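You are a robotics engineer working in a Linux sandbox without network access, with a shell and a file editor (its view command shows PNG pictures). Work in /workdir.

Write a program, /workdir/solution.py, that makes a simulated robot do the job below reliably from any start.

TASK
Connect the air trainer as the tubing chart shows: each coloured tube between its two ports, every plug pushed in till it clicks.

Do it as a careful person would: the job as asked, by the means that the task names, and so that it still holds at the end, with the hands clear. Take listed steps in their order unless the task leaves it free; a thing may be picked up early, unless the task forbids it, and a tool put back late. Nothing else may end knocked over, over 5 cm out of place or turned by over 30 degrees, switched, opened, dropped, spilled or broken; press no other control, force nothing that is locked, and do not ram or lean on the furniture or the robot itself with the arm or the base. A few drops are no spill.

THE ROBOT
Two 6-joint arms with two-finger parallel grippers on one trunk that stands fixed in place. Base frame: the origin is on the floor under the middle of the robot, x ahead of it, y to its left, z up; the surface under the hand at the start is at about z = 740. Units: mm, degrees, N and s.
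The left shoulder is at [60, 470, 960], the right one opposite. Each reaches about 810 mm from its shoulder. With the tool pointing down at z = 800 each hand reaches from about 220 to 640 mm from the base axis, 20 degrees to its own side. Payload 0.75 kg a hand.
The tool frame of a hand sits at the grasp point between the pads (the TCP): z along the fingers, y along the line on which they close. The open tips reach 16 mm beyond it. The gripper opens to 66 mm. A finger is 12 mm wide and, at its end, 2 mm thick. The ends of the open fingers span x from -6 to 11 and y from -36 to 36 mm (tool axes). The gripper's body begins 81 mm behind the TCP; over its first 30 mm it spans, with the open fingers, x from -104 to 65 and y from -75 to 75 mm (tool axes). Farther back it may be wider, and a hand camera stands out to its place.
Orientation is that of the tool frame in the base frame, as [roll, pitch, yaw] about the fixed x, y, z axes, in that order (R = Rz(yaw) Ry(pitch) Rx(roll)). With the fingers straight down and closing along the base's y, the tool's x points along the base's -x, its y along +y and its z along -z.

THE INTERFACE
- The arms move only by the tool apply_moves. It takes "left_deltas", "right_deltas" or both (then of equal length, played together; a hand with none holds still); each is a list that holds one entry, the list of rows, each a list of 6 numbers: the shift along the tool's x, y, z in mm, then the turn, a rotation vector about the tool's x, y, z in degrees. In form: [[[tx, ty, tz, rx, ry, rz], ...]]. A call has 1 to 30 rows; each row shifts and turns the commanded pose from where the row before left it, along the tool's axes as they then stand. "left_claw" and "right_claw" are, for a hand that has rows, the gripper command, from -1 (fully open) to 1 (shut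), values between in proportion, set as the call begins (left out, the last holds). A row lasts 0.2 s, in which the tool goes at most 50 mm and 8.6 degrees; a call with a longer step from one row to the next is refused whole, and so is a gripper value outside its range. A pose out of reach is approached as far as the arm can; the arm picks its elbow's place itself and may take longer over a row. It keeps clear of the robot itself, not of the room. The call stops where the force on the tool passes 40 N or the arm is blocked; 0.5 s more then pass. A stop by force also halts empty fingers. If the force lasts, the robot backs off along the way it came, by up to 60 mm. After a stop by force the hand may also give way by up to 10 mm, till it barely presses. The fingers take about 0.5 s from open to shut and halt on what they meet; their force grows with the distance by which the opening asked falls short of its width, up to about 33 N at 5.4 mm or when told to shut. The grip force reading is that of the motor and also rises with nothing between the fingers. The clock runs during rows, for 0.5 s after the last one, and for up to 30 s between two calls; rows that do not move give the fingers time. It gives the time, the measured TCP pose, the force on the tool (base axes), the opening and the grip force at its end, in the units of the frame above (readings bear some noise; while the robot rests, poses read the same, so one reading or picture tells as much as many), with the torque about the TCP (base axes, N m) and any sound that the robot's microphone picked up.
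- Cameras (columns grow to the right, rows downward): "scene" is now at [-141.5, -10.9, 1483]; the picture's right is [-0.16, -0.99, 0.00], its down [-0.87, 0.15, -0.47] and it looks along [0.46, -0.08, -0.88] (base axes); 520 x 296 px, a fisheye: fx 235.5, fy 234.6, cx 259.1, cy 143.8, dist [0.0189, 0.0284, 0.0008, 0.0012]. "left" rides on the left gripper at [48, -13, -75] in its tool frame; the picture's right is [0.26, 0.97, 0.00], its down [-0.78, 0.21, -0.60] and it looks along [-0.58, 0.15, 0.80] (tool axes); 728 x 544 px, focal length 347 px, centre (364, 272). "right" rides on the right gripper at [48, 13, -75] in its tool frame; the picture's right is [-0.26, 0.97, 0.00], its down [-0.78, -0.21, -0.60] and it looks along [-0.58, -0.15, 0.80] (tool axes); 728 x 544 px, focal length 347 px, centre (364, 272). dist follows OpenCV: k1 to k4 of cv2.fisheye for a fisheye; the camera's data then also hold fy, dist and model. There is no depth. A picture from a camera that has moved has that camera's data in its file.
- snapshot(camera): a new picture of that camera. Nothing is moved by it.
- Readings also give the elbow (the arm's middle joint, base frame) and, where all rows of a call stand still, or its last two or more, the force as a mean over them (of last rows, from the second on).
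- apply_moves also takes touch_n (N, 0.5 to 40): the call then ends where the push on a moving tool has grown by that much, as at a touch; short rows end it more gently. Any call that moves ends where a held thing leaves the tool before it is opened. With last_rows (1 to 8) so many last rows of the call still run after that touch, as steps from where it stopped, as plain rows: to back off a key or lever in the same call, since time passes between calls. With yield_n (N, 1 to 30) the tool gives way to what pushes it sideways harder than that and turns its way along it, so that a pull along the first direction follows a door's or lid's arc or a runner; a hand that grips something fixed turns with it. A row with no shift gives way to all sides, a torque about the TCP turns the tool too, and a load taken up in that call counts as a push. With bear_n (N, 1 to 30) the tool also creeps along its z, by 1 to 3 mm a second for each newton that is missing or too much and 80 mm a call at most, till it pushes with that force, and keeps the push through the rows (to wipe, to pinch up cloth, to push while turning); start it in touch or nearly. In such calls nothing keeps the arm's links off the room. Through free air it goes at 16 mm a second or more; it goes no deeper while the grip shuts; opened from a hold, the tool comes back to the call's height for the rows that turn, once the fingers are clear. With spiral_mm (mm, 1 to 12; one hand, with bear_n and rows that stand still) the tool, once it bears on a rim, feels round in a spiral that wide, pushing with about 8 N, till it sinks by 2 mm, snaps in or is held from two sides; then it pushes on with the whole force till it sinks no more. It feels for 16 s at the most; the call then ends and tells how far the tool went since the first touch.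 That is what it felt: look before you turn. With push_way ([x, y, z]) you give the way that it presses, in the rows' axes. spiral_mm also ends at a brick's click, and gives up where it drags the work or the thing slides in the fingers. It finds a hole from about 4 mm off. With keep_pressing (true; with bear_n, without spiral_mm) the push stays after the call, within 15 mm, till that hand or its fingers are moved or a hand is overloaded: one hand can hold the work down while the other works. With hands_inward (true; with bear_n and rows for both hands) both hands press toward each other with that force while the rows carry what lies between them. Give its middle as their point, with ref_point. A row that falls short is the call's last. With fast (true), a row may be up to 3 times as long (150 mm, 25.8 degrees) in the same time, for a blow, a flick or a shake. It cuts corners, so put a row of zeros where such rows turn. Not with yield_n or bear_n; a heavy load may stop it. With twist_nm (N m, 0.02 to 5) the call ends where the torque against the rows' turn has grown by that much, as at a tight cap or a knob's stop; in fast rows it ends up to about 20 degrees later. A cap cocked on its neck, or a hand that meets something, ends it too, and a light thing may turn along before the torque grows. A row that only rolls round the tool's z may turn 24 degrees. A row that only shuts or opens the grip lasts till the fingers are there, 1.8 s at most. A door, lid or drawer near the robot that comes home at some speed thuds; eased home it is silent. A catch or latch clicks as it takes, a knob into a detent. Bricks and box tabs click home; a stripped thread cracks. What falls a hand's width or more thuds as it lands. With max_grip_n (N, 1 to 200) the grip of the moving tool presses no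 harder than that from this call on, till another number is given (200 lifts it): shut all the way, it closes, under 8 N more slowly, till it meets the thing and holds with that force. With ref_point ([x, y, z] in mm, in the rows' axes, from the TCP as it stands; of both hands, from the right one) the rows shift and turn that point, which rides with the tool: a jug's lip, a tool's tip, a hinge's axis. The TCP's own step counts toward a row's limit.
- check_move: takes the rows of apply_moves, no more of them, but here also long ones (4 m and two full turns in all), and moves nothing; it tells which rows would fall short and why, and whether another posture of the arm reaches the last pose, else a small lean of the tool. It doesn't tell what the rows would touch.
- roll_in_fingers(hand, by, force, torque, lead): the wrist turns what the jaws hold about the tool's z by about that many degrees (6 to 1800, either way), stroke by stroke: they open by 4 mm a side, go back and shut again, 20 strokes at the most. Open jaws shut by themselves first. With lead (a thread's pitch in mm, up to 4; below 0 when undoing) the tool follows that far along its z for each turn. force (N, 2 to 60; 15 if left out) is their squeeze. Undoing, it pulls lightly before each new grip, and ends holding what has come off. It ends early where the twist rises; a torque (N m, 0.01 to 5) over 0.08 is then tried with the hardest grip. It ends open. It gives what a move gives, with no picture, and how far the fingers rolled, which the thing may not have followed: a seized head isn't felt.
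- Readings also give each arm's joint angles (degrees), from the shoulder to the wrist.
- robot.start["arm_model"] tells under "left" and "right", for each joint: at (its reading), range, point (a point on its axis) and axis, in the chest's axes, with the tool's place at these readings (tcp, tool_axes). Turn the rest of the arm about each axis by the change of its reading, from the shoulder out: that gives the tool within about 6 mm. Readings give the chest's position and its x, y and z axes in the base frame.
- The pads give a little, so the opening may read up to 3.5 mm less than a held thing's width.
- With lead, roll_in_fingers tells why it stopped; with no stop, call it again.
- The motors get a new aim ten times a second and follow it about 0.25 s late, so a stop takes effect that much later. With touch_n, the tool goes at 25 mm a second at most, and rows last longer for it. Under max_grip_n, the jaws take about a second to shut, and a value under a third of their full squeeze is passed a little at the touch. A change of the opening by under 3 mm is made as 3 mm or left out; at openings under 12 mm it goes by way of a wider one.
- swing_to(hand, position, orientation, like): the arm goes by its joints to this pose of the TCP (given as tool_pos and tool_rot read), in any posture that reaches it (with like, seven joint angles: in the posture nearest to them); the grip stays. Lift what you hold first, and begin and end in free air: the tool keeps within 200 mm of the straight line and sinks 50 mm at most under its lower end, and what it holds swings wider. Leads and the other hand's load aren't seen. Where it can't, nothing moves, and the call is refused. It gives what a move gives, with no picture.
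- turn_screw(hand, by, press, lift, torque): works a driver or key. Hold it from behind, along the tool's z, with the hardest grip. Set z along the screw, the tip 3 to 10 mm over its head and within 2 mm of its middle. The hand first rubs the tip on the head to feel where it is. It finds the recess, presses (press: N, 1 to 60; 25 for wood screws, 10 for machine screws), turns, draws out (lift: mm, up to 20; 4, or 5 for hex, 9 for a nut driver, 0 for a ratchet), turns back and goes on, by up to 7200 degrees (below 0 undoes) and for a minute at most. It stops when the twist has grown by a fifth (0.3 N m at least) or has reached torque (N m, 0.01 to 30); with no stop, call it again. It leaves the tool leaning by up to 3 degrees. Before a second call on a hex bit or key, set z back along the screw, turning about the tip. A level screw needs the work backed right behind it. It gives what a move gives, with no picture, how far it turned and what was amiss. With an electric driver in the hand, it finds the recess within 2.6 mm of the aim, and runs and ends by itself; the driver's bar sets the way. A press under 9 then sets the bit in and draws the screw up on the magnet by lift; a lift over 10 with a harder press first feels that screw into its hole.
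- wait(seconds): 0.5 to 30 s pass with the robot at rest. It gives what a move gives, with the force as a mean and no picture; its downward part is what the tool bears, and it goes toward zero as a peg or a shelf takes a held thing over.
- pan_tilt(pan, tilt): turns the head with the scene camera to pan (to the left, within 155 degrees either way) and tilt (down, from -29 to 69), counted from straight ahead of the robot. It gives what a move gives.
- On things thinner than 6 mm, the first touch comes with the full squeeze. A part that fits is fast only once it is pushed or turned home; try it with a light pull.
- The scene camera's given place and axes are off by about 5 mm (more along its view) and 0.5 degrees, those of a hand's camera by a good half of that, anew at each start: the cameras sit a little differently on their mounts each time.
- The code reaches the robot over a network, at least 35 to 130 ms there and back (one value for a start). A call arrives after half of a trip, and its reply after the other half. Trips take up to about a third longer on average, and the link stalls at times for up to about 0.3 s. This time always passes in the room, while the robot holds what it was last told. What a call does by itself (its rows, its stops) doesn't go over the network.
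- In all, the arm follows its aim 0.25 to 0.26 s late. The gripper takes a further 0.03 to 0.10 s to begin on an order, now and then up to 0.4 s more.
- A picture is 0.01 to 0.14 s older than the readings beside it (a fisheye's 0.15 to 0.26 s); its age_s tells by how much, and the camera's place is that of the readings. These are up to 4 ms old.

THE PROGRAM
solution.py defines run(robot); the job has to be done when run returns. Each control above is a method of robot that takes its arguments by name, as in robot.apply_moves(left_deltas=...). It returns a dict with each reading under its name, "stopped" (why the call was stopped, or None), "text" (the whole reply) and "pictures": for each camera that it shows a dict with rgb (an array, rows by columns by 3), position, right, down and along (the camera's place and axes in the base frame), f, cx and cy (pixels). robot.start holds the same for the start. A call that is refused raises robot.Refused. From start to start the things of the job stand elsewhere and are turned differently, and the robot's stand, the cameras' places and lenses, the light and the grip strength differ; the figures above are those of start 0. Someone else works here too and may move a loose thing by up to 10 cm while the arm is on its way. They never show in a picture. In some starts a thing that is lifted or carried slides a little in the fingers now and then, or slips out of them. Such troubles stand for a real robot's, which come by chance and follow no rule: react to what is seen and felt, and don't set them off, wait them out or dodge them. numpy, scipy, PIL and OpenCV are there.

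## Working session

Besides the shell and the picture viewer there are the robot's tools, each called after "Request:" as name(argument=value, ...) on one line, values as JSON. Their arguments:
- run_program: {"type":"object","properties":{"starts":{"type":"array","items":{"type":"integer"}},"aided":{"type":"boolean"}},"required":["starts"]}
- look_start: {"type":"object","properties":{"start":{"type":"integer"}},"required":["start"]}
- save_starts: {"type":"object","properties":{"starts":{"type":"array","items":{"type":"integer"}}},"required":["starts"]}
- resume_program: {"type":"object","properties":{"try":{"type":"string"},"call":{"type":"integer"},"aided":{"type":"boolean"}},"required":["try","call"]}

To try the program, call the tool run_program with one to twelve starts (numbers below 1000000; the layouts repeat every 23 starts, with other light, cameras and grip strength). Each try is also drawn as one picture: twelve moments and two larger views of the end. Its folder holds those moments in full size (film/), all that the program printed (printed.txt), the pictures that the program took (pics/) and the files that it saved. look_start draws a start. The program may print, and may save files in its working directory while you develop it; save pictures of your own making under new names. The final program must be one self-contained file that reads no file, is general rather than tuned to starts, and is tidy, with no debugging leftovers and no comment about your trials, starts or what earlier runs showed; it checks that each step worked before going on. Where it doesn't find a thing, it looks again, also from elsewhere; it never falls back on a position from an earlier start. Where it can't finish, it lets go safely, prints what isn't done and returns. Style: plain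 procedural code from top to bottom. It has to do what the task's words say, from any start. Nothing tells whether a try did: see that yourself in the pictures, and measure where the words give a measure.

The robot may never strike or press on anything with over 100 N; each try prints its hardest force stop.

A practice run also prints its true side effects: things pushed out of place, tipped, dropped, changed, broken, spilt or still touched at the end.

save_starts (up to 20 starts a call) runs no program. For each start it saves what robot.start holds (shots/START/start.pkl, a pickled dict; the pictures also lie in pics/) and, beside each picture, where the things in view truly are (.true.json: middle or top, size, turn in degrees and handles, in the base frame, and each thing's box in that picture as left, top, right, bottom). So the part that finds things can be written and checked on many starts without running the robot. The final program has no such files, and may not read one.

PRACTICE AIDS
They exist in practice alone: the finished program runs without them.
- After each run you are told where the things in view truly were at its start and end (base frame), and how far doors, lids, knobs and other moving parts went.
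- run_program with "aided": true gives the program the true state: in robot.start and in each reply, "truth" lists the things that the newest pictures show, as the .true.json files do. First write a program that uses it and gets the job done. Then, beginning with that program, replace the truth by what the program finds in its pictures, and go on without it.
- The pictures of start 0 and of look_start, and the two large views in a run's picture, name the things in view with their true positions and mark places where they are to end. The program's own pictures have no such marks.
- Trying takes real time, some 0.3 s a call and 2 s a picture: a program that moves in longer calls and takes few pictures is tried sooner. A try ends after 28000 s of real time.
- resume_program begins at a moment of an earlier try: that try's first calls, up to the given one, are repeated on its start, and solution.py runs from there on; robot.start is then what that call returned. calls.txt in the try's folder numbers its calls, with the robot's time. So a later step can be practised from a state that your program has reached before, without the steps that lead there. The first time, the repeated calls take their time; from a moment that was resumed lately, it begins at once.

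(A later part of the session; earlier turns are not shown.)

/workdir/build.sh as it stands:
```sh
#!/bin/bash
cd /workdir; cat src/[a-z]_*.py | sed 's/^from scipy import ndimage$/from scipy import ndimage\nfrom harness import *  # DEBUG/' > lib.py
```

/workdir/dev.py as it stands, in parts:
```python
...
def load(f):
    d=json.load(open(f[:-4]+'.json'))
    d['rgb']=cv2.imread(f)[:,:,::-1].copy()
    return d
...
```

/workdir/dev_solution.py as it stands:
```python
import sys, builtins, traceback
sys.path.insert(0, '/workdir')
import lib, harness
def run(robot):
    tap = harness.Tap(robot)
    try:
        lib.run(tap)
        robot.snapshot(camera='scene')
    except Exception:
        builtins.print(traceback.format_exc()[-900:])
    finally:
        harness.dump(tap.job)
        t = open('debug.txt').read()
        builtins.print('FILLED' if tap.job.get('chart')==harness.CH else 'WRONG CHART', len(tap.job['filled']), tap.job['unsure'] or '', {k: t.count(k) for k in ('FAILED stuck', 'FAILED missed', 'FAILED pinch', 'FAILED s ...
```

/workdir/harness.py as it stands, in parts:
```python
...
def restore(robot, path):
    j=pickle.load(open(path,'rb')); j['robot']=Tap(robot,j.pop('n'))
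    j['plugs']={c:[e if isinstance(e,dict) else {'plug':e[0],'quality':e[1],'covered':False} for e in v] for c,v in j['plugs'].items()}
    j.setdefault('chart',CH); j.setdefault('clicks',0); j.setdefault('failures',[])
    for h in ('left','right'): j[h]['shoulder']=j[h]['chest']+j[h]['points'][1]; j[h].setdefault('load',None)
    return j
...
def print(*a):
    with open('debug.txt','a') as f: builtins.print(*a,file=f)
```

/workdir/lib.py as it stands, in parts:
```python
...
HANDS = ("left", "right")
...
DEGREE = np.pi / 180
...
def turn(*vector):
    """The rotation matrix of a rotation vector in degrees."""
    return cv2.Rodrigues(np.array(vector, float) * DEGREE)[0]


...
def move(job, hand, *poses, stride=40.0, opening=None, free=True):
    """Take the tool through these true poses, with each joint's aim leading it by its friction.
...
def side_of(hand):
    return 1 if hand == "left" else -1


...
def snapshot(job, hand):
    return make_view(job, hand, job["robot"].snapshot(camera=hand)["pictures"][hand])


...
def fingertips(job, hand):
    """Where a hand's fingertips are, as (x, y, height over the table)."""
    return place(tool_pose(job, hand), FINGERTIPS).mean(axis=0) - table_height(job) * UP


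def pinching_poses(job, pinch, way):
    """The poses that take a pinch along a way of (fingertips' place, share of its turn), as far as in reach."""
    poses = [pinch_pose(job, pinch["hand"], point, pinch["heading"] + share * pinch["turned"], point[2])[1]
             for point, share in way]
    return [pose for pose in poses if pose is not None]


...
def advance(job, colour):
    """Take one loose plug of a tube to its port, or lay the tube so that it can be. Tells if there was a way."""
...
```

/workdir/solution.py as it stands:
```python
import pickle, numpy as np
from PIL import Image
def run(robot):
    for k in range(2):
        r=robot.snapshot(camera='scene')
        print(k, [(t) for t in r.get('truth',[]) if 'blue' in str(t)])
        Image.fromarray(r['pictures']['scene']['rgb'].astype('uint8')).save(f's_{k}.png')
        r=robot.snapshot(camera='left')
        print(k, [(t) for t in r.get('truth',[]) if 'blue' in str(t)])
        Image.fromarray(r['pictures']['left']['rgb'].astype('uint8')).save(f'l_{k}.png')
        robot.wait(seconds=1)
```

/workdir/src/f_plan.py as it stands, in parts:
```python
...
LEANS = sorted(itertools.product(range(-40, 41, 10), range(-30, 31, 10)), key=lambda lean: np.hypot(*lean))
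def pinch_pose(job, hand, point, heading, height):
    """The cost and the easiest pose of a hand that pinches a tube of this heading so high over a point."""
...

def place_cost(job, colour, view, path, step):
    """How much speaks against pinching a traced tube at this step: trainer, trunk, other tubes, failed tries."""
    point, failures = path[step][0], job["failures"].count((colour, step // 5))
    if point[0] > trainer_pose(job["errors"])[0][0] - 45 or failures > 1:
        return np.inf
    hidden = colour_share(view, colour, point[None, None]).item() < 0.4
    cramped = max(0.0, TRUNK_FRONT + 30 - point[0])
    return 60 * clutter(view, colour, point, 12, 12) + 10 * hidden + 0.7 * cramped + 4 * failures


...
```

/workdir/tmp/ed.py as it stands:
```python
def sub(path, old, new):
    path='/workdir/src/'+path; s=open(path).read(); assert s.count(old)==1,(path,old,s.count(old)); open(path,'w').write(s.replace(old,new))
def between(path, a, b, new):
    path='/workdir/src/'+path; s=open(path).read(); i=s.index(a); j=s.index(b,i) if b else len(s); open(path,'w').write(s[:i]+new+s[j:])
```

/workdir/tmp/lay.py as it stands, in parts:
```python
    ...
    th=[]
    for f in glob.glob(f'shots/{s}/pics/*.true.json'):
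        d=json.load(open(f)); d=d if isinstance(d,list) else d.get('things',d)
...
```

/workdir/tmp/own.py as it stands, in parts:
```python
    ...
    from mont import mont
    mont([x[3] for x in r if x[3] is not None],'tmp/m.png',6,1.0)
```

Request:
resume_program(try="050_start95", call=382, aided=true)

```text
start 95: the program ran to its end; ended at 455 s after 6 calls; force stops 0; side effects: none; picture: runs/053_start95/film.png
truly, at the start (base frame, mm): red link tube middle [374.0, -135.0, 743.0]; red tube plug middle [449.0, -6.0, 747.0], turned -60.0 degrees; red tube plug middle [523.0, -136.0, 747.0], turned -60.0 degrees; green link tube middle [372.0, 172.0, 743.0]; green tube plug middle [466.0, 184.0, 747.0], turned -104.0 degrees; green tube plug middle [450.0, 117.0, 747.0], turned -104.0 degrees; yellow link tube middle [307.0, -350.0, 743.0]; yellow tube plug middle [383.0, -293.0, 747.0], turned -74.0 degrees; yellow tube plug middle [401.0, -358.0, 747.0], turned -74.0 degrees; blue link tube middle [274.0, 235.0, 743.0]; blue tube plug middle [358.0, 289.0, 747.0], turned -77.0 degrees; blue tube plug middle [373.0, 223.0, 747.0], turned -77.0 degrees; orange link tube middle [414.0, -296.0, 743.0]; orange tube plug middle [509.0, -237.0, 747.0], turned -76.0 degrees; orange tube plug middle [526.0, -303.0, 747.0], turned -76.0 degrees; start valve button middle [617.0, 63.0, 830.0], slid to -0.0 (shut 0.0, open 5.0)
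truly, at the end (base frame, mm): red link tube middle [453.0, 67.0, 757.0]; red tube plug middle [559.0, 222.0, 780.0], turned -90.0 degrees; green link tube middle [472.0, 128.0, 767.0]; green tube plug middle [559.0, 168.0, 780.0], turned -90.0 degrees; yellow link tube middle [472.0, -2.0, 772.0]; blue link tube middle [242.0, -162.0, 685.0]; orange link tube middle [462.0, -266.0, 761.0]; orange tube plug middle [559.0, -179.0, 780.0], turned -90.0 degrees
truly, parts that move: start valve button slides from 0 (shut) to 5 (open) mm: -0 at the start, -0 to -0 on the way, -0 at the end
0 [{'name': 'blue link tube', 'centre': [244.0, -161.0, 685.0], 'corners': [[222.0, -139.0, 675.0], [315.0, -222.0, 748.0], [315.0, -222.0, 748.0], [237.0, -134.0, 558.0]], 'top_z': 750.0}, {'name': 'blue tube plug', 'centre': [336.0, -232.0, 748.0], 'size': [15.0, 15.0, 49.0], 'yaw': -113.0, 'tilt': 89, 'foot_top_z': [739.0, 758.0]}]
0 []
1 []
1 []
```

```bash
cd /workdir; cp dev_solution.py solution.py; python3 - <<'E'
import glob,re
tot=0
for f in sorted(glob.glob('runs/0[345]*/debug.txt')):
    L=open(f).read().split('\n')
    for i,l in enumerate(L):
        if l.startswith('   shift') :
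            nxt=next((m for m in L[i+1:] if re.match(r'\w+ (call|NOT)',m)),'')
            j=L.index(nxt) if nxt else i
            bad=any('FAILED' in m for m in L[i+1:j])
            pl=re.findall(r'array\(\[\s*(-?\d+)\.,\s*(-?\d+)\.,\s*(-?\d+)\.\]\), (-?\d+)',nxt)
            to=re.search(r'to \[(.*)\]',l).group(1).split()
            if 'whole' in l and f[5:8]>='037': print(f[5:17],l.split()[1:4],[round(float(t)) for t in to[:2]],'FAIL' if bad else '',[(int(a),int(b),int(d)) for a,b,c,d in pl])
E
```

```text
037_start35/ ['right', 'whole', '136'] [451, 46] FAIL [(361, -271, 20), (383, -335, 20)]
037_start35/ ['right', 'whole', '144'] [451, 46]  [(421, 57, -10), (413, 16, 3)]
037_start35/ ['left', 'whole', '136'] [436, -82]  [(400, -145, -20), (332, -191, -92)]
037_start36/ ['right', 'whole', '136'] [453, 86] FAIL [(423, 50, -30), (397, 32, -59)]
037_start36/ ['left', 'whole', '112'] [438, -42]  [(423, -27, 21), (352, 36, 34)]
037_start37/ ['right', 'whole', '136'] [454, 44]  [(421, 24, 12), (420, 97, 10)]
037_start37/ ['left', 'whole', '136'] [439, -84]  [(410, -128, -5), (430, -77, -16)]
037_start38/ ['right', 'whole', '136'] [451, 46]  [(419, 45, 21), (419, 82, -3)]
037_start38/ ['left', 'whole', '136'] [436, -82]  [(405, -136, -9), (417, -104, -33)]
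037_start39/ ['right', 'whole', '128'] [444, 102]  [(390, 170, 20), (383, 210, 53)]
037_start39/ ['left', 'whole', '136'] [428, -46]  [(411, -66, -33), (393, -131, -28)]
037_start40/ ['right', 'whole', '144'] [403, 154] FAIL [(360, -152, 11), (377, -213, 10)]
037_start40/ ['right', 'whole', '136'] [403, 154]  [(377, 147, 13), (383, 175, -6)]
037_start40/ ['left', 'whole', '136'] [403, 6]  [(384, -27, -34), (362, -79, -28)]
037_start41/ ['left', 'whole', '136'] [443, 170]  [(416, 150, 7), (405, 212, 4)]
037_start41/ ['left', 'whole', '136'] [428, 2]  [(402, -22, 5), (415, 19, -10)]
037_start42/ ['right', 'whole', '136'] [433, -8]  [(398, -8, 29), (398, 28, -7)]
037_start42/ ['left', 'whole', '136'] [433, -136]  [(399, -198, -15), (414, -171, -32)]
037_start43/ ['right', 'whole', '128'] [452, 50]  [(408, 88, 1), (406, 112, 45)]
037_start43/ ['left', 'whole', '136'] [437, -78]  [(413, -132, -37), (400, -148, -20)]
037_start44/ ['right', 'whole', '136'] [435, 80]  [(398, 155, 16), (408, 54, 6)]
037_start44/ ['left', 'whole', '136'] [436, 52]  [(410, -15, -38), (414, 59, 14)]
037_start45/ ['left', 'whole', '112'] [454, 152]  [(416, 168, 25), (376, 213, 20)]
037_start45/ ['left', 'whole', '136'] [439, 4]  [(398, -42, -51), (414, -24, 3)]
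037_start50/ ['right', 'whole', '136'] [431, 80]  [(399, 122, 5), (398, 59, 10)]
037_start50/ ['left', 'whole', '136'] [431, -28]  [(399, -80, -9), (412, -65, -32)]
039_start50/ ['right', 'whole', '136'] [446, 100]  [(413, 70, 4), (383, 205, 42)]
039_start50/ ['left', 'whole', '136'] [431, -48]  [(413, -81, -30), (396, -103, -10)]
040_start50/ ['left', 'whole', '136'] [431, -48]  [(398, -81, 9), (427, -61, -11)]
041_start46/ ['right', 'whole', '136'] [448, -6]  [(417, 5, -22), (419, -30, 10)]
041_start46/ ['left', 'whole', '136'] [433, -134] FAIL [(379, 249, -24), (406, 311, -24)]
041_start46/ ['left', 'whole', '144'] [433, -134]  [(403, -160, 15), (411, -133, -16)]
041_start47/ ['right', 'whole', '112'] [430, -113]  [(411, -31, 44), (335, -29, 32)]
041_start47/ ['right', 'whole', '136'] [430, 150]  [(399, 187, 11), (373, 187, 69)]
041_start47/ ['left', 'whole', '120'] [430, 2]  [(407, 46, 32), (364, 74, 17)]
041_start48/ ['right', 'whole', '136'] [444, 47]  [(415, 15, 10), (411, 93, 7)]
041_start48/ ['left', 'whole', '136'] [429, -81]  [(395, -137, -16), (305, -201, -101)]
041_start49/ ['right', 'whole', '136'] [502, -10]  [(472, 16, -3), (472, -37, 6)]
041_start49/ ['left', 'whole', '128'] [447, -138]  [(357, -197, 26), (392, -242, -67)]
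041_start49/ ['right', 'whole', '128'] [487, -158]  [(355, -218, -44), (489, -158, -22)]
041_start51/ ['right', 'whole', '136'] [448, 146]  [(419, 140, 13), (428, 160, -18)]
041_start51/ ['left', 'whole', '136'] [433, -2]  [(402, -40, -37), (387, -94, -32)]
041_start52/ ['right', 'whole', '136'] [448, -8]  [(414, -21, 20), (413, 32, -7)]
041_start52/ ['left', 'whole', '136'] [434, -136]  [(402, -191, -8), (411, -163, -33)]
041_start53/ ['left', 'whole', '136'] [449, 96]  [(425, 71, 4), (415, 142, 7)]
041_start53/ ['left', 'whole', '112'] [434, -32]  [(367, -80, 0), (392, -122, -54)]
041_start54/ ['right', 'whole', '136'] [434, 79]  [(398, 138, 14), (399, 77, 21)]
041_start54/ ['left', 'whole', '136'] [434, 51]  [(401, -5, -13), (424, 42, -24)]
041_start55/ ['right', 'whole', '136'] [482, 37]  [(454, 94, 11), (421, 90, 54)]
041_start55/ ['left', 'whole', '128'] [481, 29]  [(439, 10, 15), (471, 17, -20)]
041_start56/ ['right', 'whole', '136'] [452, 45]  [(423, -4, -16), (418, 93, 5)]
041_start56/ ['left', 'whole', '136'] [438, -83]  [(399, -83, 39), (432, -79, -17)]
041_start57/ ['right', 'whole', '136'] [445, 98]  [(403, 92, -42), (414, 65, 3)]
041_start57/ ['left', 'whole', '136'] [430, -50]  [(405, -95, -43), (395, -128, -24)]
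041_start73/ ['right', 'whole', '136'] [446, 100]  [(414, 93, 20), (406, 165, 17)]
041_start73/ ['left', 'whole', '136'] [431, -48]  [(399, -102, -41), (370, 13, 57)]
044_start58/ ['right', 'whole', '136'] [450, 46]  [(421, 23, 6), (392, 144, 34)]
044_start58/ ['left', 'whole', '136'] [436, -82]  [(402, -139, -12), (414, -118, -30)]
044_start59/ ['right', 'whole', '152'] [453, 87]  [(424, 86, -14), (400, 67, 6)]
044_start59/ ['left', 'whole', '136'] [438, -42]  [(410, -85, -3), (424, -51, -24)]
044_start60/ ['right', 'whole', '136'] [454, 44]  [(424, 24, 16), (419, 94, 8)]
044_start60/ ['left', 'whole', '136'] [439, -84]  [(412, -133, -5), (424, -104, -30)]
044_start61/ ['right', 'whole', '136'] [450, 45]  [(418, 26, 12), (415, 99, 9)]
044_start61/ ['left', 'whole', '136'] [434, -82]  [(400, -143, -17), (374, -168, -64)]
044_start62/ ['right', 'whole', '120'] [444, 102]  [(406, 147, 34), (376, 177, 26)]
044_start62/ ['left', 'whole', '136'] [429, -45]  [(402, -103, -12), (412, -57, -24)]
044_start63/ ['right', 'whole', '136'] [402, 154] FAIL [(357, -152, 12), (374, -213, 11)]
044_start63/ ['left', 'whole', '136'] [402, 26] FAIL [(404, 435, 16), (384, 500, 16)]
044_start64/ ['left', 'whole', '136'] [444, 170]  [(416, 153, 10), (406, 206, -2)]
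044_start64/ ['left', 'whole', '136'] [429, 2]  [(400, -44, -9), (411, -15, -29)]
044_start65/ ['right', 'whole', '136'] [448, -8]  [(420, -21, 12), (417, 32, 1)]
044_start65/ ['left', 'whole', '136'] [434, -136]  [(405, -188, -5), (416, -167, -29)]
044_start66/ ['right', 'whole', '128'] [453, 50]  [(423, 87, 29), (408, 106, 15)]
044_start66/ ['left', 'whole', '112'] [438, -78]  [(413, -39, 32), (357, -17, 12)]
044_start67/ ['right', 'whole', '136'] [436, 81]  [(405, 120, 1), (403, 69, 16)]
044_start67/ ['left', 'whole', '136'] [436, 33]  [(411, -9, -9), (427, 72, -2)]
044_start68/ ['left', 'whole', '128'] [454, 151]  [(424, 166, 27), (410, 195, 7)]
044_start68/ ['left', 'whole', '136'] [439, 3]  [(408, -42, -6), (427, 7, -16)]
044_start72/ ['right', 'whole', '136'] [502, -9]  [(472, -39, 5), (468, 33, 1)]
044_start72/ ['left', 'whole', '128'] [447, -136] FAIL [(376, 218, 12), (361, 284, 12)]
044_start72/ ['left', 'whole', '112'] [447, -116]  [(346, -210, -49), (331, -235, -82)]
047_start74/ ['right', 'whole', '136'] [433, 146]  [(400, 155, -33), (408, 130, 11)]
047_start74/ ['left', 'whole', '136'] [434, -2]  [(421, -8, -24), (402, -80, -20)]
047_start75/ ['right', 'whole', '136'] [450, -8]  [(427, -39, 4), (420, 38, 5)]
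047_start75/ ['left', 'whole', '136'] [435, -136]  [(403, -193, -8), (424, -151, -21)]
047_start76/ ['left', 'whole', '136'] [449, 96]  [(421, 70, 5), (412, 140, 2)]
047_start76/ ['left', 'whole', '112'] [434, -32]  [(351, -96, -9), (396, -128, -53)]
047_start76/ ['right', 'whole', '136'] [434, -52]  [(380, -9, -135), (399, 20, 23)]
047_start76/ ['right', 'whole', '136'] [433, -52] FAIL [(376, -10, 41), (398, 26, 32)]
047_start77/ ['right', 'whole', '136'] [433, 77]  [(402, 129, 8), (400, 62, 13)]
047_start77/ ['left', 'whole', '136'] [433, 49]  [(420, 41, -29), (397, -28, -21)]
047_start78/ ['right', 'whole', '136'] [480, 57]  [(448, 99, 2), (450, 34, 11)]
047_start78/ ['left', 'whole', '136'] [481, 29]  [(446, -44, -20), (459, -5, -38)]
047_start79/ ['right', 'whole', '136'] [454, 46]  [(421, 39, 20), (419, 98, 8)]
047_start79/ ['left', 'whole', '136'] [439, -82]  [(407, -143, -11), (421, -108, -29)]
047_start80/ ['right', 'whole', '136'] [446, 100]  [(418, 88, 11), (382, 211, 43)]
047_start80/ ['left', 'whole', '136'] [431, -28]  [(397, -91, -12), (410, -70, -35)]
047_start81/ ['right', 'whole', '136'] [450, 46]  [(419, 14, 4), (412, 108, 15)]
047_start81/ ['left', 'whole', '136'] [436, -82]  [(392, -93, 39), (430, -85, -10)]
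047_start82/ ['right', 'whole', '152'] [452, 87]  [(420, 71, -21), (400, 59, -4)]
047_start82/ ['left', 'whole', '112'] [437, -42]  [(429, -44, 18), (362, 30, 25)]
047_start83/ ['right', 'whole', '136'] [454, 44]  [(419, 24, 17), (415, 94, -2)]
047_start83/ ['left', 'whole', '136'] [439, -84]  [(412, -128, -6), (425, -93, -23)]
047_start84/ ['right', 'whole', '136'] [451, 47]  [(408, 60, -40), (422, 25, 9)]
047_start84/ ['left', 'whole', '136'] [436, -81]  [(400, -146, -20), (385, -158, -143)]
047_start84/ ['right', 'whole', '136'] [436, -101]  [(409, -135, -5), (420, -100, -19)]
047_start85/ ['right', 'whole', '120'] [445, 103]  [(405, 143, 35), (383, 159, 15)]
047_start85/ ['left', 'whole', '136'] [430, -45]  [(399, -93, -12), (340, -135, -82)]
048_start82/ ['left', 'whole', '112'] [437, -42]  [(423, -40, 22), (359, 31, 34)]
049_start59/ ['left', 'whole', '112'] [438, -62]  [(421, -49, 21), (352, 20, 34)]
050_start86/ ['right', 'whole', '144'] [404, 153] FAIL [(353, -155, 12), (375, -214, 12)]
050_start86/ ['right', 'whole', '136'] [404, 153]  [(383, 161, -11), (376, 130, 6)]
050_start86/ ['left', 'whole', '128'] [404, 5]  [(380, -18, -30), (364, -72, -23)]
050_start87/ ['left', 'whole', '136'] [443, 170]  [(411, 125, 2), (407, 221, 7)]
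050_start87/ ['left', 'whole', '136'] [428, 3]  [(400, -43, -8), (412, -11, -27)]
050_start88/ ['right', 'whole', '136'] [434, -8]  [(408, -18, 12), (398, 30, -11)]
050_start88/ ['left', 'whole', '136'] [434, -136]  [(421, -148, -21), (394, -135, 41)]
050_start89/ ['right', 'whole', '128'] [453, 49]  [(421, 89, 28), (406, 102, 14)]
050_start89/ ['left', 'whole', '112'] [438, -78]  [(413, -32, 35), (363, -15, 16)]
050_start90/ ['right', 'whole', '136'] [436, 80]  [(402, 153, 11), (404, 59, 7)]
050_start90/ ['left', 'whole', '136'] [436, 52]  [(411, 36, 10), (425, 66, -6)]
050_start91/ ['left', 'whole', '128'] [439, 4]  [(418, -21, -34), (402, -73, -20)]
050_start92/ ['right', 'whole', '112'] [448, -4]  [(413, -16, -22), (369, -47, 1)]
050_start92/ ['left', 'whole', '136'] [433, -132] FAIL [(378, 250, -23), (405, 313, -23)]
050_start92/ ['left', 'whole', '144'] [433, -132]  [(395, -204, -19), (382, -180, -56)]
050_start93/ ['right', 'whole', '112'] [431, -113]  [(338, -35, 30), (287, 0, 107)]
050_start93/ ['right', 'whole', '136'] [431, -114]  [(391, -57, 9), (311, -4, 101)]
050_start93/ ['right', 'whole', '136'] [446, 149]  [(412, 152, 22), (386, 245, 24)]
050_start93/ ['left', 'whole', '120'] [431, 1]  [(409, 40, 33), (363, 78, 19)]
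050_start94/ ['right', 'whole', '136'] [444, 47]  [(415, 28, 11), (415, 69, -20)]
050_start94/ ['left', 'whole', '128'] [429, -80]  [(409, -129, -2), (379, -159, -26)]
050_start95/ ['right', 'whole', '136'] [502, -11]  [(468, -9, 23), (468, 43, 7)]
050_start95/ ['left', 'whole', '128'] [447, -139]  [(332, -232, -25)]
050_start96/ ['right', 'whole', '136'] [447, 100]  [(410, 89, 25), (410, 163, 13)]
050_start96/ ['left', 'whole', '136'] [432, -48]  [(406, -100, -11), (334, -161, -87)]
050_start99/ ['left', 'whole', '136'] [449, 96]  [(426, 78, 8), (414, 142, 6)]
050_start99/ ['left', 'whole', '112'] [434, -32]  [(357, -85, -17), (245, -137, -128)]
050_start99/ ['right', 'whole', '136'] [434, -52]  [(395, -47, 22), (424, -16, 3)]
```

```bash
cd /workdir; cat tmp/resume.sh; cat harness.py | head -90; cat dev_solution.py; grep -n "checkpoint\|shift" runs/050_start99/debug.txt runs/050_start93/debug.txt runs/050_start96/debug.txt runs/050_start95/debug.txt| cut -c1-160 | grep -B1 shift
```

```text
#!/bin/bash
# resume.sh run call : make solution.py go on from a checkpoint
cat > /workdir/solution.py <<P
import sys, builtins, traceback
sys.path.insert(0, '/workdir')
import lib, harness
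def run(robot):
    job = harness.restore(robot, '/workdir/runs/$1/c$2.pkl')
    job.setdefault('covered', [])
    try:
        ${3:-pass}
        lib.connect_all(job); lib.clear_hands(job)
    except Exception:
        builtins.print(traceback.format_exc()[-900:])
    finally:
        harness.dump(job)
        builtins.print('FILLED', len(job['filled']), job['unsure'])
P
import pickle, time, os, numpy as np
np.set_printoptions(precision=1, suppress=True, linewidth=200)
CH='red green green yellow yellow red blue orange blue orange'.split()
class Tap:
    """Counts the calls and keeps the replies, for looking at a try afterwards."""
    def __init__(s, robot, n=0):
        s.robot=robot; s.start=robot.start; s.Refused=robot.Refused; s.n=n; s.log=[]; s.truth={}; s.last=robot.start; s.t0=time.time()
    def __getattr__(s, name):
        f=getattr(s.robot,name)
        def call(**kw):
            r=f(**kw); s.n+=1
            s.log.append((s.n,name,kw,{k:v for k,v in r.items() if k!='pictures'}))
            if name=='snapshot': s.pic=r
            else: s.last=r
            if r.get('stopped') or r.get('heard'): print('  [call %d]'%s.n, (r.get('stopped') or '').split(';')[0][-60:], r.get('heard') or '')
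            return r
        return call
def save(job, name):
    j={k:v for k,v in job.items() if k!='robot'}
    j['n']=job['robot'].n
    pickle.dump(j,open(name+'.pkl','wb')); print('checkpoint',name,'at call',j['n'])
def restore(robot, path):
    j=pickle.load(open(path,'rb')); j['robot']=Tap(robot,j.pop('n'))
    j['plugs']={c:[e if isinstance(e,dict) else {'plug':e[0],'quality':e[1],'covered':False} for e in v] for c,v in j['plugs'].items()}
    j.setdefault('chart',CH); j.setdefault('clicks',0); j.setdefault('failures',[])
    for h in ('left','right'): j[h]['shoulder']=j[h]['chest']+j[h]['points'][1]; j[h].setdefault('load',None)
    return j
def keep(job, view, name):
    v={k:x for k,x in view.items() if k not in('layers','hsv','grey')}; v['rgb']=v['rgb'].astype(np.uint8)
    j={k:x for k,x in job.items() if k not in('robot','sightings','views')}
    os.makedirs('v',exist_ok=True); pickle.dump((j,v,job['robot'].pic.get('truth')),open('v/%04d_%s.pkl'%(job['robot'].n,name),'wb'))
def load_view(path):
    j,v,t=pickle.load(open(path,'rb')); v['rgb']=v['rgb'].astype(np.float32); v['grey']=v['rgb'].mean(2); v['layers']={}; j.setdefault('sightings',[]); j.setdefault('chart',CH); return j,v,t
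def dump(job, name='log'):
    pickle.dump(job['robot'].log, open(name+'.pkl','wb'))
def show(job, v, c, name):
    keep(job, v, name)
    if job['robot'].pic.get('truth'): print(name, job['robot'].n, [(t['centre'], t['yaw']+90, t['tilt']) for t in job['robot'].pic.get('truth',[]) if t['name']==c+' tube plug'])

import builtins
def print(*a):
    with open('debug.txt','a') as f: builtins.print(*a,file=f)
import sys, builtins, traceback
sys.path.insert(0, '/workdir')
import lib, harness
def run(robot):
    tap = harness.Tap(robot)
    try:
        lib.run(tap)
        robot.snapshot(camera='scene')
    except Exception:
        builtins.print(traceback.format_exc()[-900:])
    finally:
        harness.dump(tap.job)
        t = open('debug.txt').read()
        builtins.print('FILLED' if tap.job.get('chart')==harness.CH else 'WRONG CHART', len(tap.job['filled']), tap.job['unsure'] or '', {k: t.count(k) for k in ('FAILED stuck', 'FAILED missed', 'FAILED pinch', 'FAILED shift', '   shift', 'SNAG', 'LOST', 'NOT SEATED', 'NOT FOUND', 'Broke', 'pop', 'thud', 'back 0', 'COVERED', '   draw', 'SIDESTEP', 'RETAKE', 'CAUGHT', 'CHART') if k in t})
runs/050_start99/debug.txt:97:checkpoint c248 at call 248
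runs/050_start99/debug.txt:100:   shift left whole 136 [345.8 -31.2 742.9] -164 74 cost 1.1 to [449.4  95.6 739.9]
--
runs/050_start99/debug.txt:135:checkpoint c347 at call 347
runs/050_start99/debug.txt:138:   shift left whole 112 [201.2 347.6 742.9] 326 -56 cost 8.5 to [434.4 -32.2 739.9]
runs/050_start99/debug.txt:141:checkpoint c380 at call 380
runs/050_start99/debug.txt:144:   shift right whole 136 [280.1  -0.8 742.9] 12 78 cost 0.1 to [434.4 -52.2 739.9]
--
runs/050_start93/debug.txt:34:checkpoint c104 at call 104
runs/050_start93/debug.txt:37:   shift right whole 112 [268.4 -40.4 742.9] 12 78 cost 2.9 to [ 431.2 -113.4  739.9]
runs/050_start93/debug.txt:40:checkpoint c138 at call 138
runs/050_start93/debug.txt:43:   shift right whole 136 [ 242.5 -143.1  742.7] 105 -15 cost 1.1 to [ 430.8 -114.1  739.7]
--
runs/050_start93/debug.txt:107:checkpoint c326 at call 326
runs/050_start93/debug.txt:110:   shift right whole 136 [ 250.9 -263.4  742.7] -75 -15 cost 1.1 to [446.  148.9 739.7]
--
runs/050_start93/debug.txt:158:checkpoint c455 at call 455
runs/050_start93/debug.txt:161:   shift left whole 120 [388.6 279.6 742.7] -147 57 cost 3.1 to [430.9   1.2 739.7]
--
runs/050_start96/debug.txt:125:checkpoint c341 at call 341
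runs/050_start96/debug.txt:128:   shift right whole 136 [ 315.1 -239.4  743.1] 79 11 cost 0.1 to [447.3  99.6 740.1]
--
runs/050_start96/debug.txt:167:checkpoint c442 at call 442
runs/050_start96/debug.txt:170:   shift left whole 136 [273.  429.8 743. ] 285 -15 cost 1.6 to [432.4 -48.3 740. ]
--
runs/050_start95/debug.txt:105:checkpoint c249 at call 249
runs/050_start95/debug.txt:108:   shift right whole 136 [ 275.4 -299.4  743.5] 66 24 cost 0.4 to [502.2 -11.1 740.5]
--
runs/050_start95/debug.txt:145:checkpoint c348 at call 348
runs/050_start95/debug.txt:148:   shift left whole 128 [231.7 198.8 743.5] 322 -52 cost 1.1 to [ 447.1 -139.   740.5]
```

```bash
cd /workdir; cat > tmp/layexp.py <<'E'
import sys, builtins, traceback
sys.path.insert(0, '/workdir')
import lib, harness, numpy as np
from lib import *
class Done(Exception): pass
def variants(pinch, landing):
    h=pinch['hang']; r=0.92*h
    def path(*pts):
        out=[np.array([landing[0]+x,landing[1],z]) for x,z in pts]
        return np.vstack([out[:-2]+[]] + [np.linspace(out[-2],out[-1],5)]) if len(out)>2 else np.linspace(out[-2],out[-1],5)
    return VARS(path,h,r)
def go(robot, ckpt, colour, VARS_, reps):
    global VARS; VARS=VARS_
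    job = harness.restore(robot, ckpt)
    cap={}
    lp=lib.laying_points
    def lp2(job,pinch,landing,port):
        cap['a']=(pinch,landing,port); return lp(job,pinch,landing,port)
    lib.laying_points=lp2
    hl=lib.haul
    def haul2(job,hand,poses):
        hl(job,hand,poses)
        pinch,landing,port=cap['a']
        top=lp(job,pinch,landing,port)[0]
        builtins.print('hang',pinch['hang'],'landing',landing.round())
        res={}
        for rep in range(reps):
            for name,pts in variants(pinch,landing).items():
                side=top+[-20,side_of(hand)*(50+7*rep),0]
                move(job,hand,*pinching_poses(job,pinch,[(side,1.0)]),stride=20.0)
                if rep: job['robot'].wait(seconds=0.5+0.2*rep)
                move(job,hand,*pinching_poses(job,pinch,[(top,1.0)]),stride=20.0)
                move(job,hand,*pinching_poses(job,pinch,[(p,1.0) for p in pts]),stride=12.0,free=False)
                tr=job['robot'].snapshot(camera='scene').get('truth',[])
                pl=[t for t in tr if t['name']==colour+' tube plug']
                if len(pl)<2:
                    for cam in (hand,HANDS[hand=='left']):
                        t2=job['robot'].snapshot(camera=cam).get('truth',[])
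                        pl+=[t for t in t2 if t['name']==colour+' tube plug' and all(np.linalg.norm(np.array(t['centre'])-p['centre'])>8 for p in pl)]
                        if len(pl)==2: break
                tube=[t for t in tr if t['name']==colour+' link tube']
                res.setdefault(name,[]).append(([(int(t['centre'][0]),int(t['centre'][1]-landing[1]),int(t['yaw']+90)) for t in pl], int(min(c[0] for c in tube[0]['corners'])) if tube else None))
                up=fingertips(job,hand)
                move(job,hand,*pinching_poses(job,pinch,[(up+[30,0,70],1.0),(top+[-80,0,-50],1.0),(top+[-30,0,0],1.0)]),stride=20.0)
        for k,v in res.items(): builtins.print(k,*v)
        raise Done
    lib.haul=haul2
    try: lib.advance(job,colour)
    except Done: pass
    except Exception: builtins.print(traceback.format_exc()[-900:])
E
cat > tmp/mkexp.sh <<'E'
#!/bin/bash
cat > /workdir/solution.py <<P
import sys; sys.path.insert(0,'/workdir/tmp')
import layexp
def V(path,h,r):
    return {'old':path((0,h-10),(-r,10)),
            'mid':path((0,h+22),(-48,h-5),(-r,10)),
            'flat':path((0,h+28),(-80,h-14),(-r,10)),
            }
def run(robot):
    layexp.go(robot,'/workdir/runs/$1/c$2.pkl','$3',V,4)
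P
E
chmod +x tmp/mkexp.sh; tmp/mkexp.sh 050_start95 348 blue
```

```text
(no output)
```

Request:
resume_program(try="050_start95", call=348, aided=true)

```text
start 95: the program ran to its end; ended at 624 s after 108 calls; force stops 0; side effects: blue link is still touched; picture: runs/054_start95/film.png
truly, at the start (base frame, mm): red link tube middle [374.0, -135.0, 743.0]; red tube plug middle [449.0, -6.0, 747.0], turned -60.0 degrees; red tube plug middle [523.0, -136.0, 747.0], turned -60.0 degrees; green link tube middle [372.0, 172.0, 743.0]; green tube plug middle [466.0, 184.0, 747.0], turned -104.0 degrees; green tube plug middle [450.0, 117.0, 747.0], turned -104.0 degrees; yellow link tube middle [307.0, -350.0, 743.0]; yellow tube plug middle [383.0, -293.0, 747.0], turned -74.0 degrees; yellow tube plug middle [401.0, -358.0, 747.0], turned -74.0 degrees; blue link tube middle [274.0, 235.0, 743.0]; blue tube plug middle [358.0, 289.0, 747.0], turned -77.0 degrees; blue tube plug middle [373.0, 223.0, 747.0], turned -77.0 degrees; orange link tube middle [414.0, -296.0, 743.0]; orange tube plug middle [509.0, -237.0, 747.0], turned -76.0 degrees; orange tube plug middle [526.0, -303.0, 747.0], turned -76.0 degrees; start valve button middle [617.0, 63.0, 830.0], slid to -0.0 (shut 0.0, open 5.0)
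truly, at the end (base frame, mm): red link tube middle [453.0, 67.0, 757.0]; green link tube middle [472.0, 128.0, 767.0]; yellow link tube middle [472.0, -2.0, 772.0]; blue link tube middle [407.0, -148.0, 914.0]; blue tube plug middle [397.0, -131.0, 795.0], turned -152.0 degrees; blue tube plug middle [391.0, -155.0, 864.0], turned -142.0 degrees; orange link tube middle [462.0, -266.0, 760.0]; orange tube plug middle [559.0, -179.0, 780.0], turned -90.0 degrees; tubing chart middle [790.0, -2.0, 873.0], turned -91.0 degrees
truly, parts that move: start valve button slides from 0 (shut) to 5 (open) mm: -0 at the start, -0 to -0 on the way, -0 at the end
hang 191.0 landing [ 447. -139.  741.]
old ([(444, -12, -3), (403, -53, -10)], 273) ([(430, -53, -17), (400, -55, -7)], 271) ([(434, -57, -18), (397, -62, -7)], 273) ([(438, -48, -15), (393, -43, 45)], 272)
mid ([(357, -95, 72), (369, -28, 43)], 274) ([(429, -57, -25), (410, -27, 6)], 274) ([(391, -104, -32), (379, -73, 15)], 274) ([(426, -41, 10), (395, -12, 74)], 274)
flat ([(356, -99, 61), (364, -55, 51)], 274) ([(346, -131, -56), (341, -102, -15)], 273) ([(305, -110, -51), (318, -61, 32)], 275) ([(409, -71, -35), (376, -43, 66)], 275)
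```

```bash
cd /workdir; cat > solution.py <<'E'
import pickle, numpy as np, time
def run(robot):
    for k in range(30):
        r=robot.snapshot(camera='scene')
        print(r.get('time'), [[int(c) for c in t['centre']]+[t['tilt']] for t in r.get('truth',[]) if t['name']=='blue tube plug'], end=' | ')
        if k in (11,20): robot.wait(seconds=1.5)
E
```

```text
(no output)
```

Request:
resume_program(try="050_start95", call=377, aided=true)

```text
start 95: the program ran to its end; ended at 443 s after 32 calls; force stops 0; side effects: blue link is still touched; picture: runs/055_start95/film.png
truly, at the start (base frame, mm): red link tube middle [374.0, -135.0, 743.0]; red tube plug middle [449.0, -6.0, 747.0], turned -60.0 degrees; red tube plug middle [523.0, -136.0, 747.0], turned -60.0 degrees; green link tube middle [372.0, 172.0, 743.0]; green tube plug middle [466.0, 184.0, 747.0], turned -104.0 degrees; green tube plug middle [450.0, 117.0, 747.0], turned -104.0 degrees; yellow link tube middle [307.0, -350.0, 743.0]; yellow tube plug middle [383.0, -293.0, 747.0], turned -74.0 degrees; yellow tube plug middle [401.0, -358.0, 747.0], turned -74.0 degrees; blue link tube middle [274.0, 235.0, 743.0]; blue tube plug middle [358.0, 289.0, 747.0], turned -77.0 degrees; blue tube plug middle [373.0, 223.0, 747.0], turned -77.0 degrees; orange link tube middle [414.0, -296.0, 743.0]; orange tube plug middle [509.0, -237.0, 747.0], turned -76.0 degrees; orange tube plug middle [526.0, -303.0, 747.0], turned -76.0 degrees; start valve button middle [617.0, 63.0, 830.0], slid to -0.0 (shut 0.0, open 5.0)
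truly, at the end (base frame, mm): red link tube middle [453.0, 67.0, 757.0]; green link tube middle [472.0, 128.0, 767.0]; yellow link tube middle [472.0, -2.0, 772.0]; blue link tube middle [446.0, -137.0, 917.0]; blue tube plug middle [427.0, -167.0, 857.0], turned -122.0 degrees; orange link tube middle [462.0, -266.0, 761.0]; orange tube plug middle [559.0, -179.0, 780.0], turned -90.0 degrees; tubing chart middle [790.0, -2.0, 873.0], turned -91.0 degrees
truly, parts that move: start valve button slides from 0 (shut) to 5 (open) mm: -0 at the start, -0 to -0 on the way, -0 at the end
None [[419, -170, 859, 8]] | None [[418, -170, 859, 8]] | None [[420, -170, 859, 8]] | None [[423, -169, 859, 6]] | None [[426, -169, 858, 5]] | None [[431, -169, 858, 3]] | None [[433, -170, 858, 3]] | None [[432, -171, 859, 4]] | None [[430, -172, 859, 5]] | None [[427, -173, 859, 6]] | None [[423, -172, 860, 7]] | None [[421, -170, 860, 7]] | None [[430, -170, 858, 5]] | None [[430, -169, 858, 4]] | None [[430, -169, 857, 4]] | None [[429, -168, 857, 4]] | None [[427, -168, 857, 5]] | None [[425, -167, 858, 5]] | None [[424, -167, 858, 6]] | None [[424, -167, 858, 6]] | None [[424, -167, 858, 6]] | None [[431, -170, 857, 5]] | None [[430, -169, 857, 5]] | None [[429, -168, 857, 5]] | None [[428, -167, 857, 5]] | None [[426, -166, 857, 5]] | None [[425, -166, 857, 5]] | None [[425, -166, 857, 5]] | None [[425, -166, 857, 5]] | None [[426, -167, 857, 5]] |
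```

```bash
cd /workdir; cat src/b_geom.py; grep -n "pinch_pose" src/*.py
```

```text
# ---------------------------------------------------------------- geometry

def turn(*vector):
    """The rotation matrix of a rotation vector in degrees."""
    return cv2.Rodrigues(np.array(vector, float) * DEGREE)[0]


def turn_vector(rotation):
    return cv2.Rodrigues(rotation)[0][:, 0] / DEGREE


def compose(first, second):
    return first[0] + first[1] @ second[0], first[1] @ second[1]


def invert(pose):
    return -pose[1].T @ pose[0], pose[1].T


def nudge(pose, step):
    """The pose after a shift and a turn about its own origin, both in outer axes."""
    return pose[0] + step[:3], turn(*step[3:]) @ pose[1]


def difference(pose, other):
    """The step that nudges the other pose onto this one."""
    return np.r_[pose[0] - other[0], turn_vector(pose[1] @ other[1].T)]


def shifted(pose, x=0.0, y=0.0, z=0.0):
    return pose[0] + np.array([x, y, z]), pose[1]


def place(pose, points):
    return np.asarray(points, float) @ pose[1].T + pose[0]


def square_up(matrix):
    left, _, right = np.linalg.svd(matrix)
    return left @ right


def tool_turn(heading, tilt, roll=0.0):
    """Fingers down, tilted so that they point towards the heading, then rolled about the heading."""
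    return turn(0, 0, heading) @ turn(roll, 0, 0) @ turn(0, -tilt, 0) @ np.diag([-1.0, 1.0, -1.0])


def heading_of(pose):
    return np.arctan2(pose[1][1, 0], pose[1][0, 0]) / DEGREE


def wrap(angle):
    return (angle + 180) % 360 - 180


# ---------------------------------------------------------------- the arms' geometry

def chain(arm, angles):
    """The tool's pose at these joint angles, with the axis of each joint and a point on it."""
    rotation, shift = np.eye(3), arm["chest"]
    axes, points = np.empty((6, 3)), np.empty((6, 3))
    for k in range(6):
        axis, point = arm["axes"][k], arm["points"][k]
        axes[k], points[k] = rotation @ axis, rotation @ point + shift
        rotation = rotation @ cv2.Rodrigues(axis * ((angles[k] - arm["zero"][k]) * DEGREE))[0]
        shift = points[k] - rotation @ point
    return compose((shift, rotation), arm["tool"]), axes, points


def twists(axes, points, position):
    """How a frame at this position shifts and turns for one degree about each of the axes."""
    return np.vstack([np.cross(axes, position - points).T * DEGREE, axes.T])


def solve_joints(arm, pose, angles):
    """The joint angles near the given ones that read as this pose."""
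    weight = np.array([1.0, 1.0, 1.0, 3.0, 3.0, 3.0])
    for _ in range(25):
        tool, axes, points = chain(arm, angles)
        miss = difference(pose, tool) * weight
        if np.abs(miss).max() < 0.02:
            break
        slope = twists(axes, points, tool[0]) * weight[:, None]
        step = np.linalg.solve(slope.T @ slope + 1e-3 * np.eye(6), slope.T @ miss)
        angles = angles + step * min(1.0, 20 / np.abs(step).max())
    return angles


def base_error(arm, errors):
    """The transform from where the arm's base is said to be to where it is."""
    rotation = turn(*errors[9:12])
    return arm["shoulder"] + errors[6:9] - rotation @ arm["shoulder"], rotation


def true_tool(job, hand, angles):
    arm, errors = job[hand], job["errors"][ERRORS_OF[hand]]
    return compose(base_error(arm, errors), chain(arm, angles + errors[:6])[0])


def posture(job, hand, pose):
    """The joint angles for a true pose, with the elbow up and the wrist bent down. None if out of reach."""
    arm = job[hand]
    pose = compose(invert(base_error(arm, job["errors"][ERRORS_OF[hand]])), pose)
    upper, fore = np.linalg.norm(arm["points"][[2, 4]] - arm["points"][[1, 2]], axis=1)
    x, y, z = pose[0] - HAND_LENGTH * pose[1][:, 2] - arm["shoulder"]
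    far = np.sqrt(x * x + y * y + z * z)
    if not 150 < far < upper + fore - 3:
        return None
    swing, slope = np.arctan2(y, x) / DEGREE, np.arccos(z / far) / DEGREE
    shoulder = slope - np.arccos((upper ** 2 + far ** 2 - fore ** 2) / (2 * upper * far)) / DEGREE - UPPER_ARM_BEND
    forearm = slope + np.arccos((fore ** 2 + far ** 2 - upper ** 2) / (2 * fore * far)) / DEGREE
    wrist = (turn(0, 0, swing) @ turn(0, forearm, 0)).T @ pose[1]
    roll, bend, spin = np.array([np.arctan2(wrist[1, 2], wrist[0, 2]), np.arccos(min(wrist[2, 2], 1.0)),
                                 np.arctan2(wrist[2, 1], -wrist[2, 0])]) / DEGREE
    way = np.sign(arm["axes"][0][2])
    return np.array([way * swing, shoulder, forearm - shoulder, way * roll, bend, way * spin])


def strain(job, hand, pose):
    """How awkward a true pose is for an arm: 0 when easy, infinite near its limits or a straight wrist."""
    angles = posture(job, hand, pose)
    if angles is None:
        return np.inf
    _, shoulder, elbow, roll, bend, spin = angles - job["errors"][ERRORS_OF[hand]][:6]
    excess = np.array([(shoulder - 54) / 13, (55 - elbow) / 25, (elbow - 135) / 20, (abs(roll) - 60) / 60,
                       (28 - bend) / 18, (bend - 105) / 15, (abs(spin) - 140) / 28])
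    return np.inf if excess.max() > 1 else 6 * np.sum(np.maximum(excess, 0) ** 2)


def joints_for(job, hand, pose):
    """The joint readings at which the tool truly has this pose."""
    arm, errors = job[hand], job["errors"][ERRORS_OF[hand]]
    angles = posture(job, hand, pose)
    if angles is None:
        raise RuntimeError(f"the {hand} arm can't reach {np.round(pose[0])}")
    return solve_joints(arm, compose(invert(base_error(arm, errors)), pose), angles) - errors[:6]


def true_camera(job, errors, view):
    """A view's camera pose under these errors, and how it changes with each of them."""
    arm, own = job[view["hand"]], errors[ERRORS_OF[view["hand"]]]
    tool, axes, points = chain(arm, view["angles"] + own[:6])
    tool = compose(base_error(arm, own), tool)
    camera = compose(tool, nudge(arm["mount"], own[12:]))
    shift = np.eye(6, 3)
    slope = np.zeros((6, len(errors)))
    slope[:, ERRORS_OF[view["hand"]]] = np.hstack([
        twists(axes, points, camera[0]), shift, twists(np.eye(3), points[1], camera[0]),
        shift @ tool[1], np.roll(shift, 3, axis=0) @ tool[1]])
    return camera, slope


def read_tool(reply, hand):
    roll, pitch, yaw = reply[hand + "_tool_rot"]
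    return np.array(reply[hand + "_tool_pos"], float), turn(0, 0, yaw) @ turn(0, pitch, 0) @ turn(roll, 0, 0)


def read_camera(picture):
    axes = np.array([picture["right"], picture["down"], picture["along"]], float).T
    return np.array(picture["position"], float), square_up(axes)


def describe_arm(start, hand):
    model = start["arm_model"][hand]
    axes = np.array(model["axis"], float)[JOINTS]
    tool = read_tool(start, hand)
    mount = compose(invert(tool), read_camera(start["pictures"][hand]))
    zero = np.array(model["at"], float)[JOINTS]
    arm = {"chest": np.array(start["chest position"], float), "zero": zero,
           "axes": axes / np.linalg.norm(axes, axis=1, keepdims=True), "points": np.array(model["point"], float)[JOINTS],
           "tool": (np.array(model["tcp"], float), square_up(np.array(model["tool_axes"], float).T)),
           "read_mount": mount, "mount": mount, "drift": np.zeros(6), "opening": start[hand + "_grip_width"],
           "parked": False, "load": None}
    arm["shoulder"] = arm["chest"] + arm["points"][1]
    arm["aim"] = arm["angles"] = solve_joints(arm, tool, zero)
    return arm
src/f_plan.py:136:def pinch_pose(job, hand, point, heading, height):
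src/f_plan.py:164:        ease, tool = pinch_pose(job, hand, path[step][0], heading, 0)
src/f_plan.py:218:            ease, tool = pinch_pose(job, pinch["hand"], point, pinch["heading"] + pinch["turned"], point[2])
src/g_act.py:130:    poses = [pinch_pose(job, pinch["hand"], point, pinch["heading"] + share * pinch["turned"], point[2])[1]
src/g_act.py:172:        drag["cost"] += pinch_pose(job, drag["hand"], goal, drag["heading"], goal[2])[0]
```

```bash
cd /workdir; python3 - <<'E'
import sys; sys.path.insert(0,'tmp')
from ed import *
sub('f_plan.py','''def pinch_pose(job, hand, point, heading, height):
    """The cost and the easiest pose of a hand that pinches a tube of this heading so high over a point."""
    best = np.inf, None
    for tilt, roll in LEANS:
        cost = (tilt / 20) ** 2 + (roll / (10 if height < 5 else 20)) ** 2
''','''def pinch_pose(job, hand, point, heading, height, best_tilt=0.0, leeway=20.0):
    """The cost and the easiest pose of a hand that pinches a tube of this heading so high over a point."""
    best = np.inf, None
    for tilt, roll in LEANS:
        cost = ((tilt - best_tilt) / leeway) ** 2 + (roll / (10 if height < 5 else 20)) ** 2
''')
sub('f_plan.py','''def place_cost(job, colour, view, path, step):''','''def carrying_pose(job, pinch, point, share):
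    """The cost and the pose of a pinch that is taken to (x, y, height) and through this share of its turn.

    The hand keeps the tilt at which it took the tube as far as it can, so that the ends hang evenly."""
    tilt = np.arcsin(pinch["tool"][1][:, 2] @ turn(0, 0, pinch["heading"])[:, 0]) / DEGREE
    return pinch_pose(job, pinch["hand"], point, pinch["heading"] + share * pinch["turned"], point[2], tilt, 10.0)


def place_cost(job, colour, view, path, step):''')
sub('f_plan.py','''ease, tool = pinch_pose(job, pinch["hand"], point, pinch["heading"] + pinch["turned"], point[2])''','''ease, tool = carrying_pose(job, pinch, point, 1.0)''')
sub('g_act.py','''    poses = [pinch_pose(job, pinch["hand"], point, pinch["heading"] + share * pinch["turned"], point[2])[1]
             for point, share in way]
''','''    poses = [carrying_pose(job, pinch, point, share)[1] for point, share in way]
''')
sub('g_act.py','''pinch_pose(job, drag["hand"], goal, drag["heading"], goal[2])[0]''','''carrying_pose(job, drag, goal, 0.0)[0]''')
E
./build.sh
sed -i "s/        builtins.print('hang',pinch\['hang'\],'landing',landing.round())/        builtins.print('hang',pinch['hang'],'landing',landing.round(),[np.round(turn_vector(turn(0,0,-pinch['heading']-s*pinch['turned'])@t[1]@np.diag([-1.,1,-1]))[:2]) for s,t in [(0,pinch['tool'])]+[(1,t) for t in pinching_poses(job,pinch,[(p,1.0) for p in lp(job,pinch,landing,port)])]])/" tmp/layexp.py
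cat > tmp/mkexp.sh <<'E'
#!/bin/bash
cat > /workdir/solution.py <<P
import sys; sys.path.insert(0,'/workdir/tmp')
import layexp
def V(path,h,r):
    return {'old':path((0,h-10),(-r,10)),
            'high':path((0,h+8),(-r-12,10)),
            }
def run(robot):
    layexp.go(robot,'/workdir/runs/$1/c$2.pkl','$3',V,5)
P
E
tmp/mkexp.sh 050_start95 348 blue
```

```text
(no output)
```

Request:
resume_program(try="050_start95", call=348, aided=true)

```text
start 95: the program ran to its end; ended at 572 s after 104 calls; force stops 0; side effects: blue link is still touched; picture: runs/056_start95/film.png
truly, at the start (base frame, mm): red link tube middle [374.0, -135.0, 743.0]; red tube plug middle [449.0, -6.0, 747.0], turned -60.0 degrees; red tube plug middle [523.0, -136.0, 747.0], turned -60.0 degrees; green link tube middle [372.0, 172.0, 743.0]; green tube plug middle [466.0, 184.0, 747.0], turned -104.0 degrees; green tube plug middle [450.0, 117.0, 747.0], turned -104.0 degrees; yellow link tube middle [307.0, -350.0, 743.0]; yellow tube plug middle [383.0, -293.0, 747.0], turned -74.0 degrees; yellow tube plug middle [401.0, -358.0, 747.0], turned -74.0 degrees; blue link tube middle [274.0, 235.0, 743.0]; blue tube plug middle [358.0, 289.0, 747.0], turned -77.0 degrees; blue tube plug middle [373.0, 223.0, 747.0], turned -77.0 degrees; orange link tube middle [414.0, -296.0, 743.0]; orange tube plug middle [509.0, -237.0, 747.0], turned -76.0 degrees; orange tube plug middle [526.0, -303.0, 747.0], turned -76.0 degrees; start valve button middle [617.0, 63.0, 830.0], slid to -0.0 (shut 0.0, open 5.0)
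truly, at the end (base frame, mm): red link tube middle [452.0, 67.0, 757.0]; green link tube middle [472.0, 128.0, 766.0]; blue link tube middle [379.0, 2.0, 915.0]; blue tube plug middle [359.0, -17.0, 855.0], turned -98.0 degrees; orange link tube middle [462.0, -266.0, 761.0]; orange tube plug middle [559.0, -179.0, 780.0], turned -90.0 degrees; tubing chart middle [790.0, -2.0, 873.0], turned -91.0 degrees
truly, parts that move: start valve button slides from 0 (shut) to 5 (open) mm: -0 at the start, -0 to -0 on the way, -0 at the end
hang 191.0 landing [407.   1. 741.] [array([ 0., 20.]), array([30.,  0.]), array([30., 10.]), array([20., 10.]), array([10., 10.]), array([-0., 10.]), array([-20.,  10.])]
old ([], 233) ([(326, -110, -28)], 235) ([(361, -19, 29)], 234) ([(355, -14, 40)], 233) ([(362, -27, 26)], 235)
high ([(342, -28, 30)], 222) ([(349, -38, 16)], 221) ([(349, -22, 26)], 221) ([(348, -18, 30)], 220) ([(348, -44, 13)], 222)
```

```bash
cd /workdir; cp dev_solution.py solution.py; ls shots | sort -n | tr '\n' ' '; python3 - <<'E'
import json,glob,cv2,numpy as np
ims=[]
for s in range(23):
    fs=glob.glob(f'shots/{s}/pics/*scene.png')
    if not fs: continue
    f=fs[0]; c=json.load(open(f[:-4]+'.json')); t=json.load(open(f[:-4]+'.true.json'))
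    if s==0: print(c.keys(), [x['name'] for x in (t if isinstance(t,list) else t['things'])])
    im=cv2.imread(f)
    X,Y=np.meshgrid(np.arange(700,50,-2.),np.arange(700,-700,-4.),indexing='ij')
    P=np.stack([X,Y,np.full_like(X,740)],-1)-c['position']
    R=np.array([c['right'],c['down'],c['along']])
    Q=P@R.T
    K=np.array([[c['f'],0,c['cx']],[0,c.get('fy',c['f']),c['cy']],[0,0,1]])
    uv=cv2.fisheye.projectPoints(Q.reshape(1,-1,3),np.zeros(3),np.zeros(3),K,np.array(c['dist'],float))[0].reshape(*X.shape,2).astype(np.float32)
    o=cv2.remap(im,uv[...,0],uv[...,1],cv2.INTER_LINEAR)
    for x in (130,180,230): cv2.line(o,(0,int((700-x)/2)),(60,int((700-x)/2)),(0,255,255),1)
    cv2.putText(o,str(s),(5,20),0,0.7,(0,0,255),2)
    ims.append(cv2.resize(o,(262,244)))
while len(ims)%5: ims.append(ims[0]*0)
cv2.imwrite('tmp/m.png',np.vstack([np.hstack(ims[i:i+5]) for i in range(0,len(ims),5)]))
E
```

```text
0 1 2 3 4 5 6 7 8 9 10 11 12 13 14 15 16 17 18 19 20 21 22 23 24 dict_keys(['position', 'right', 'down', 'along', 'f', 'cx', 'cy', 'fy', 'dist', 'model', 'age_s']) ['red link tube', 'red tube plug', 'red tube plug', 'green link tube', 'green tube plug', 'green tube plug', 'yellow link tube', 'yellow tube plug', 'yellow tube plug', 'blue link tube', 'blue tube plug', 'blue tube plug', 'orange link tube', 'orange tube plug', 'orange tube plug', 'start valve button']
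```

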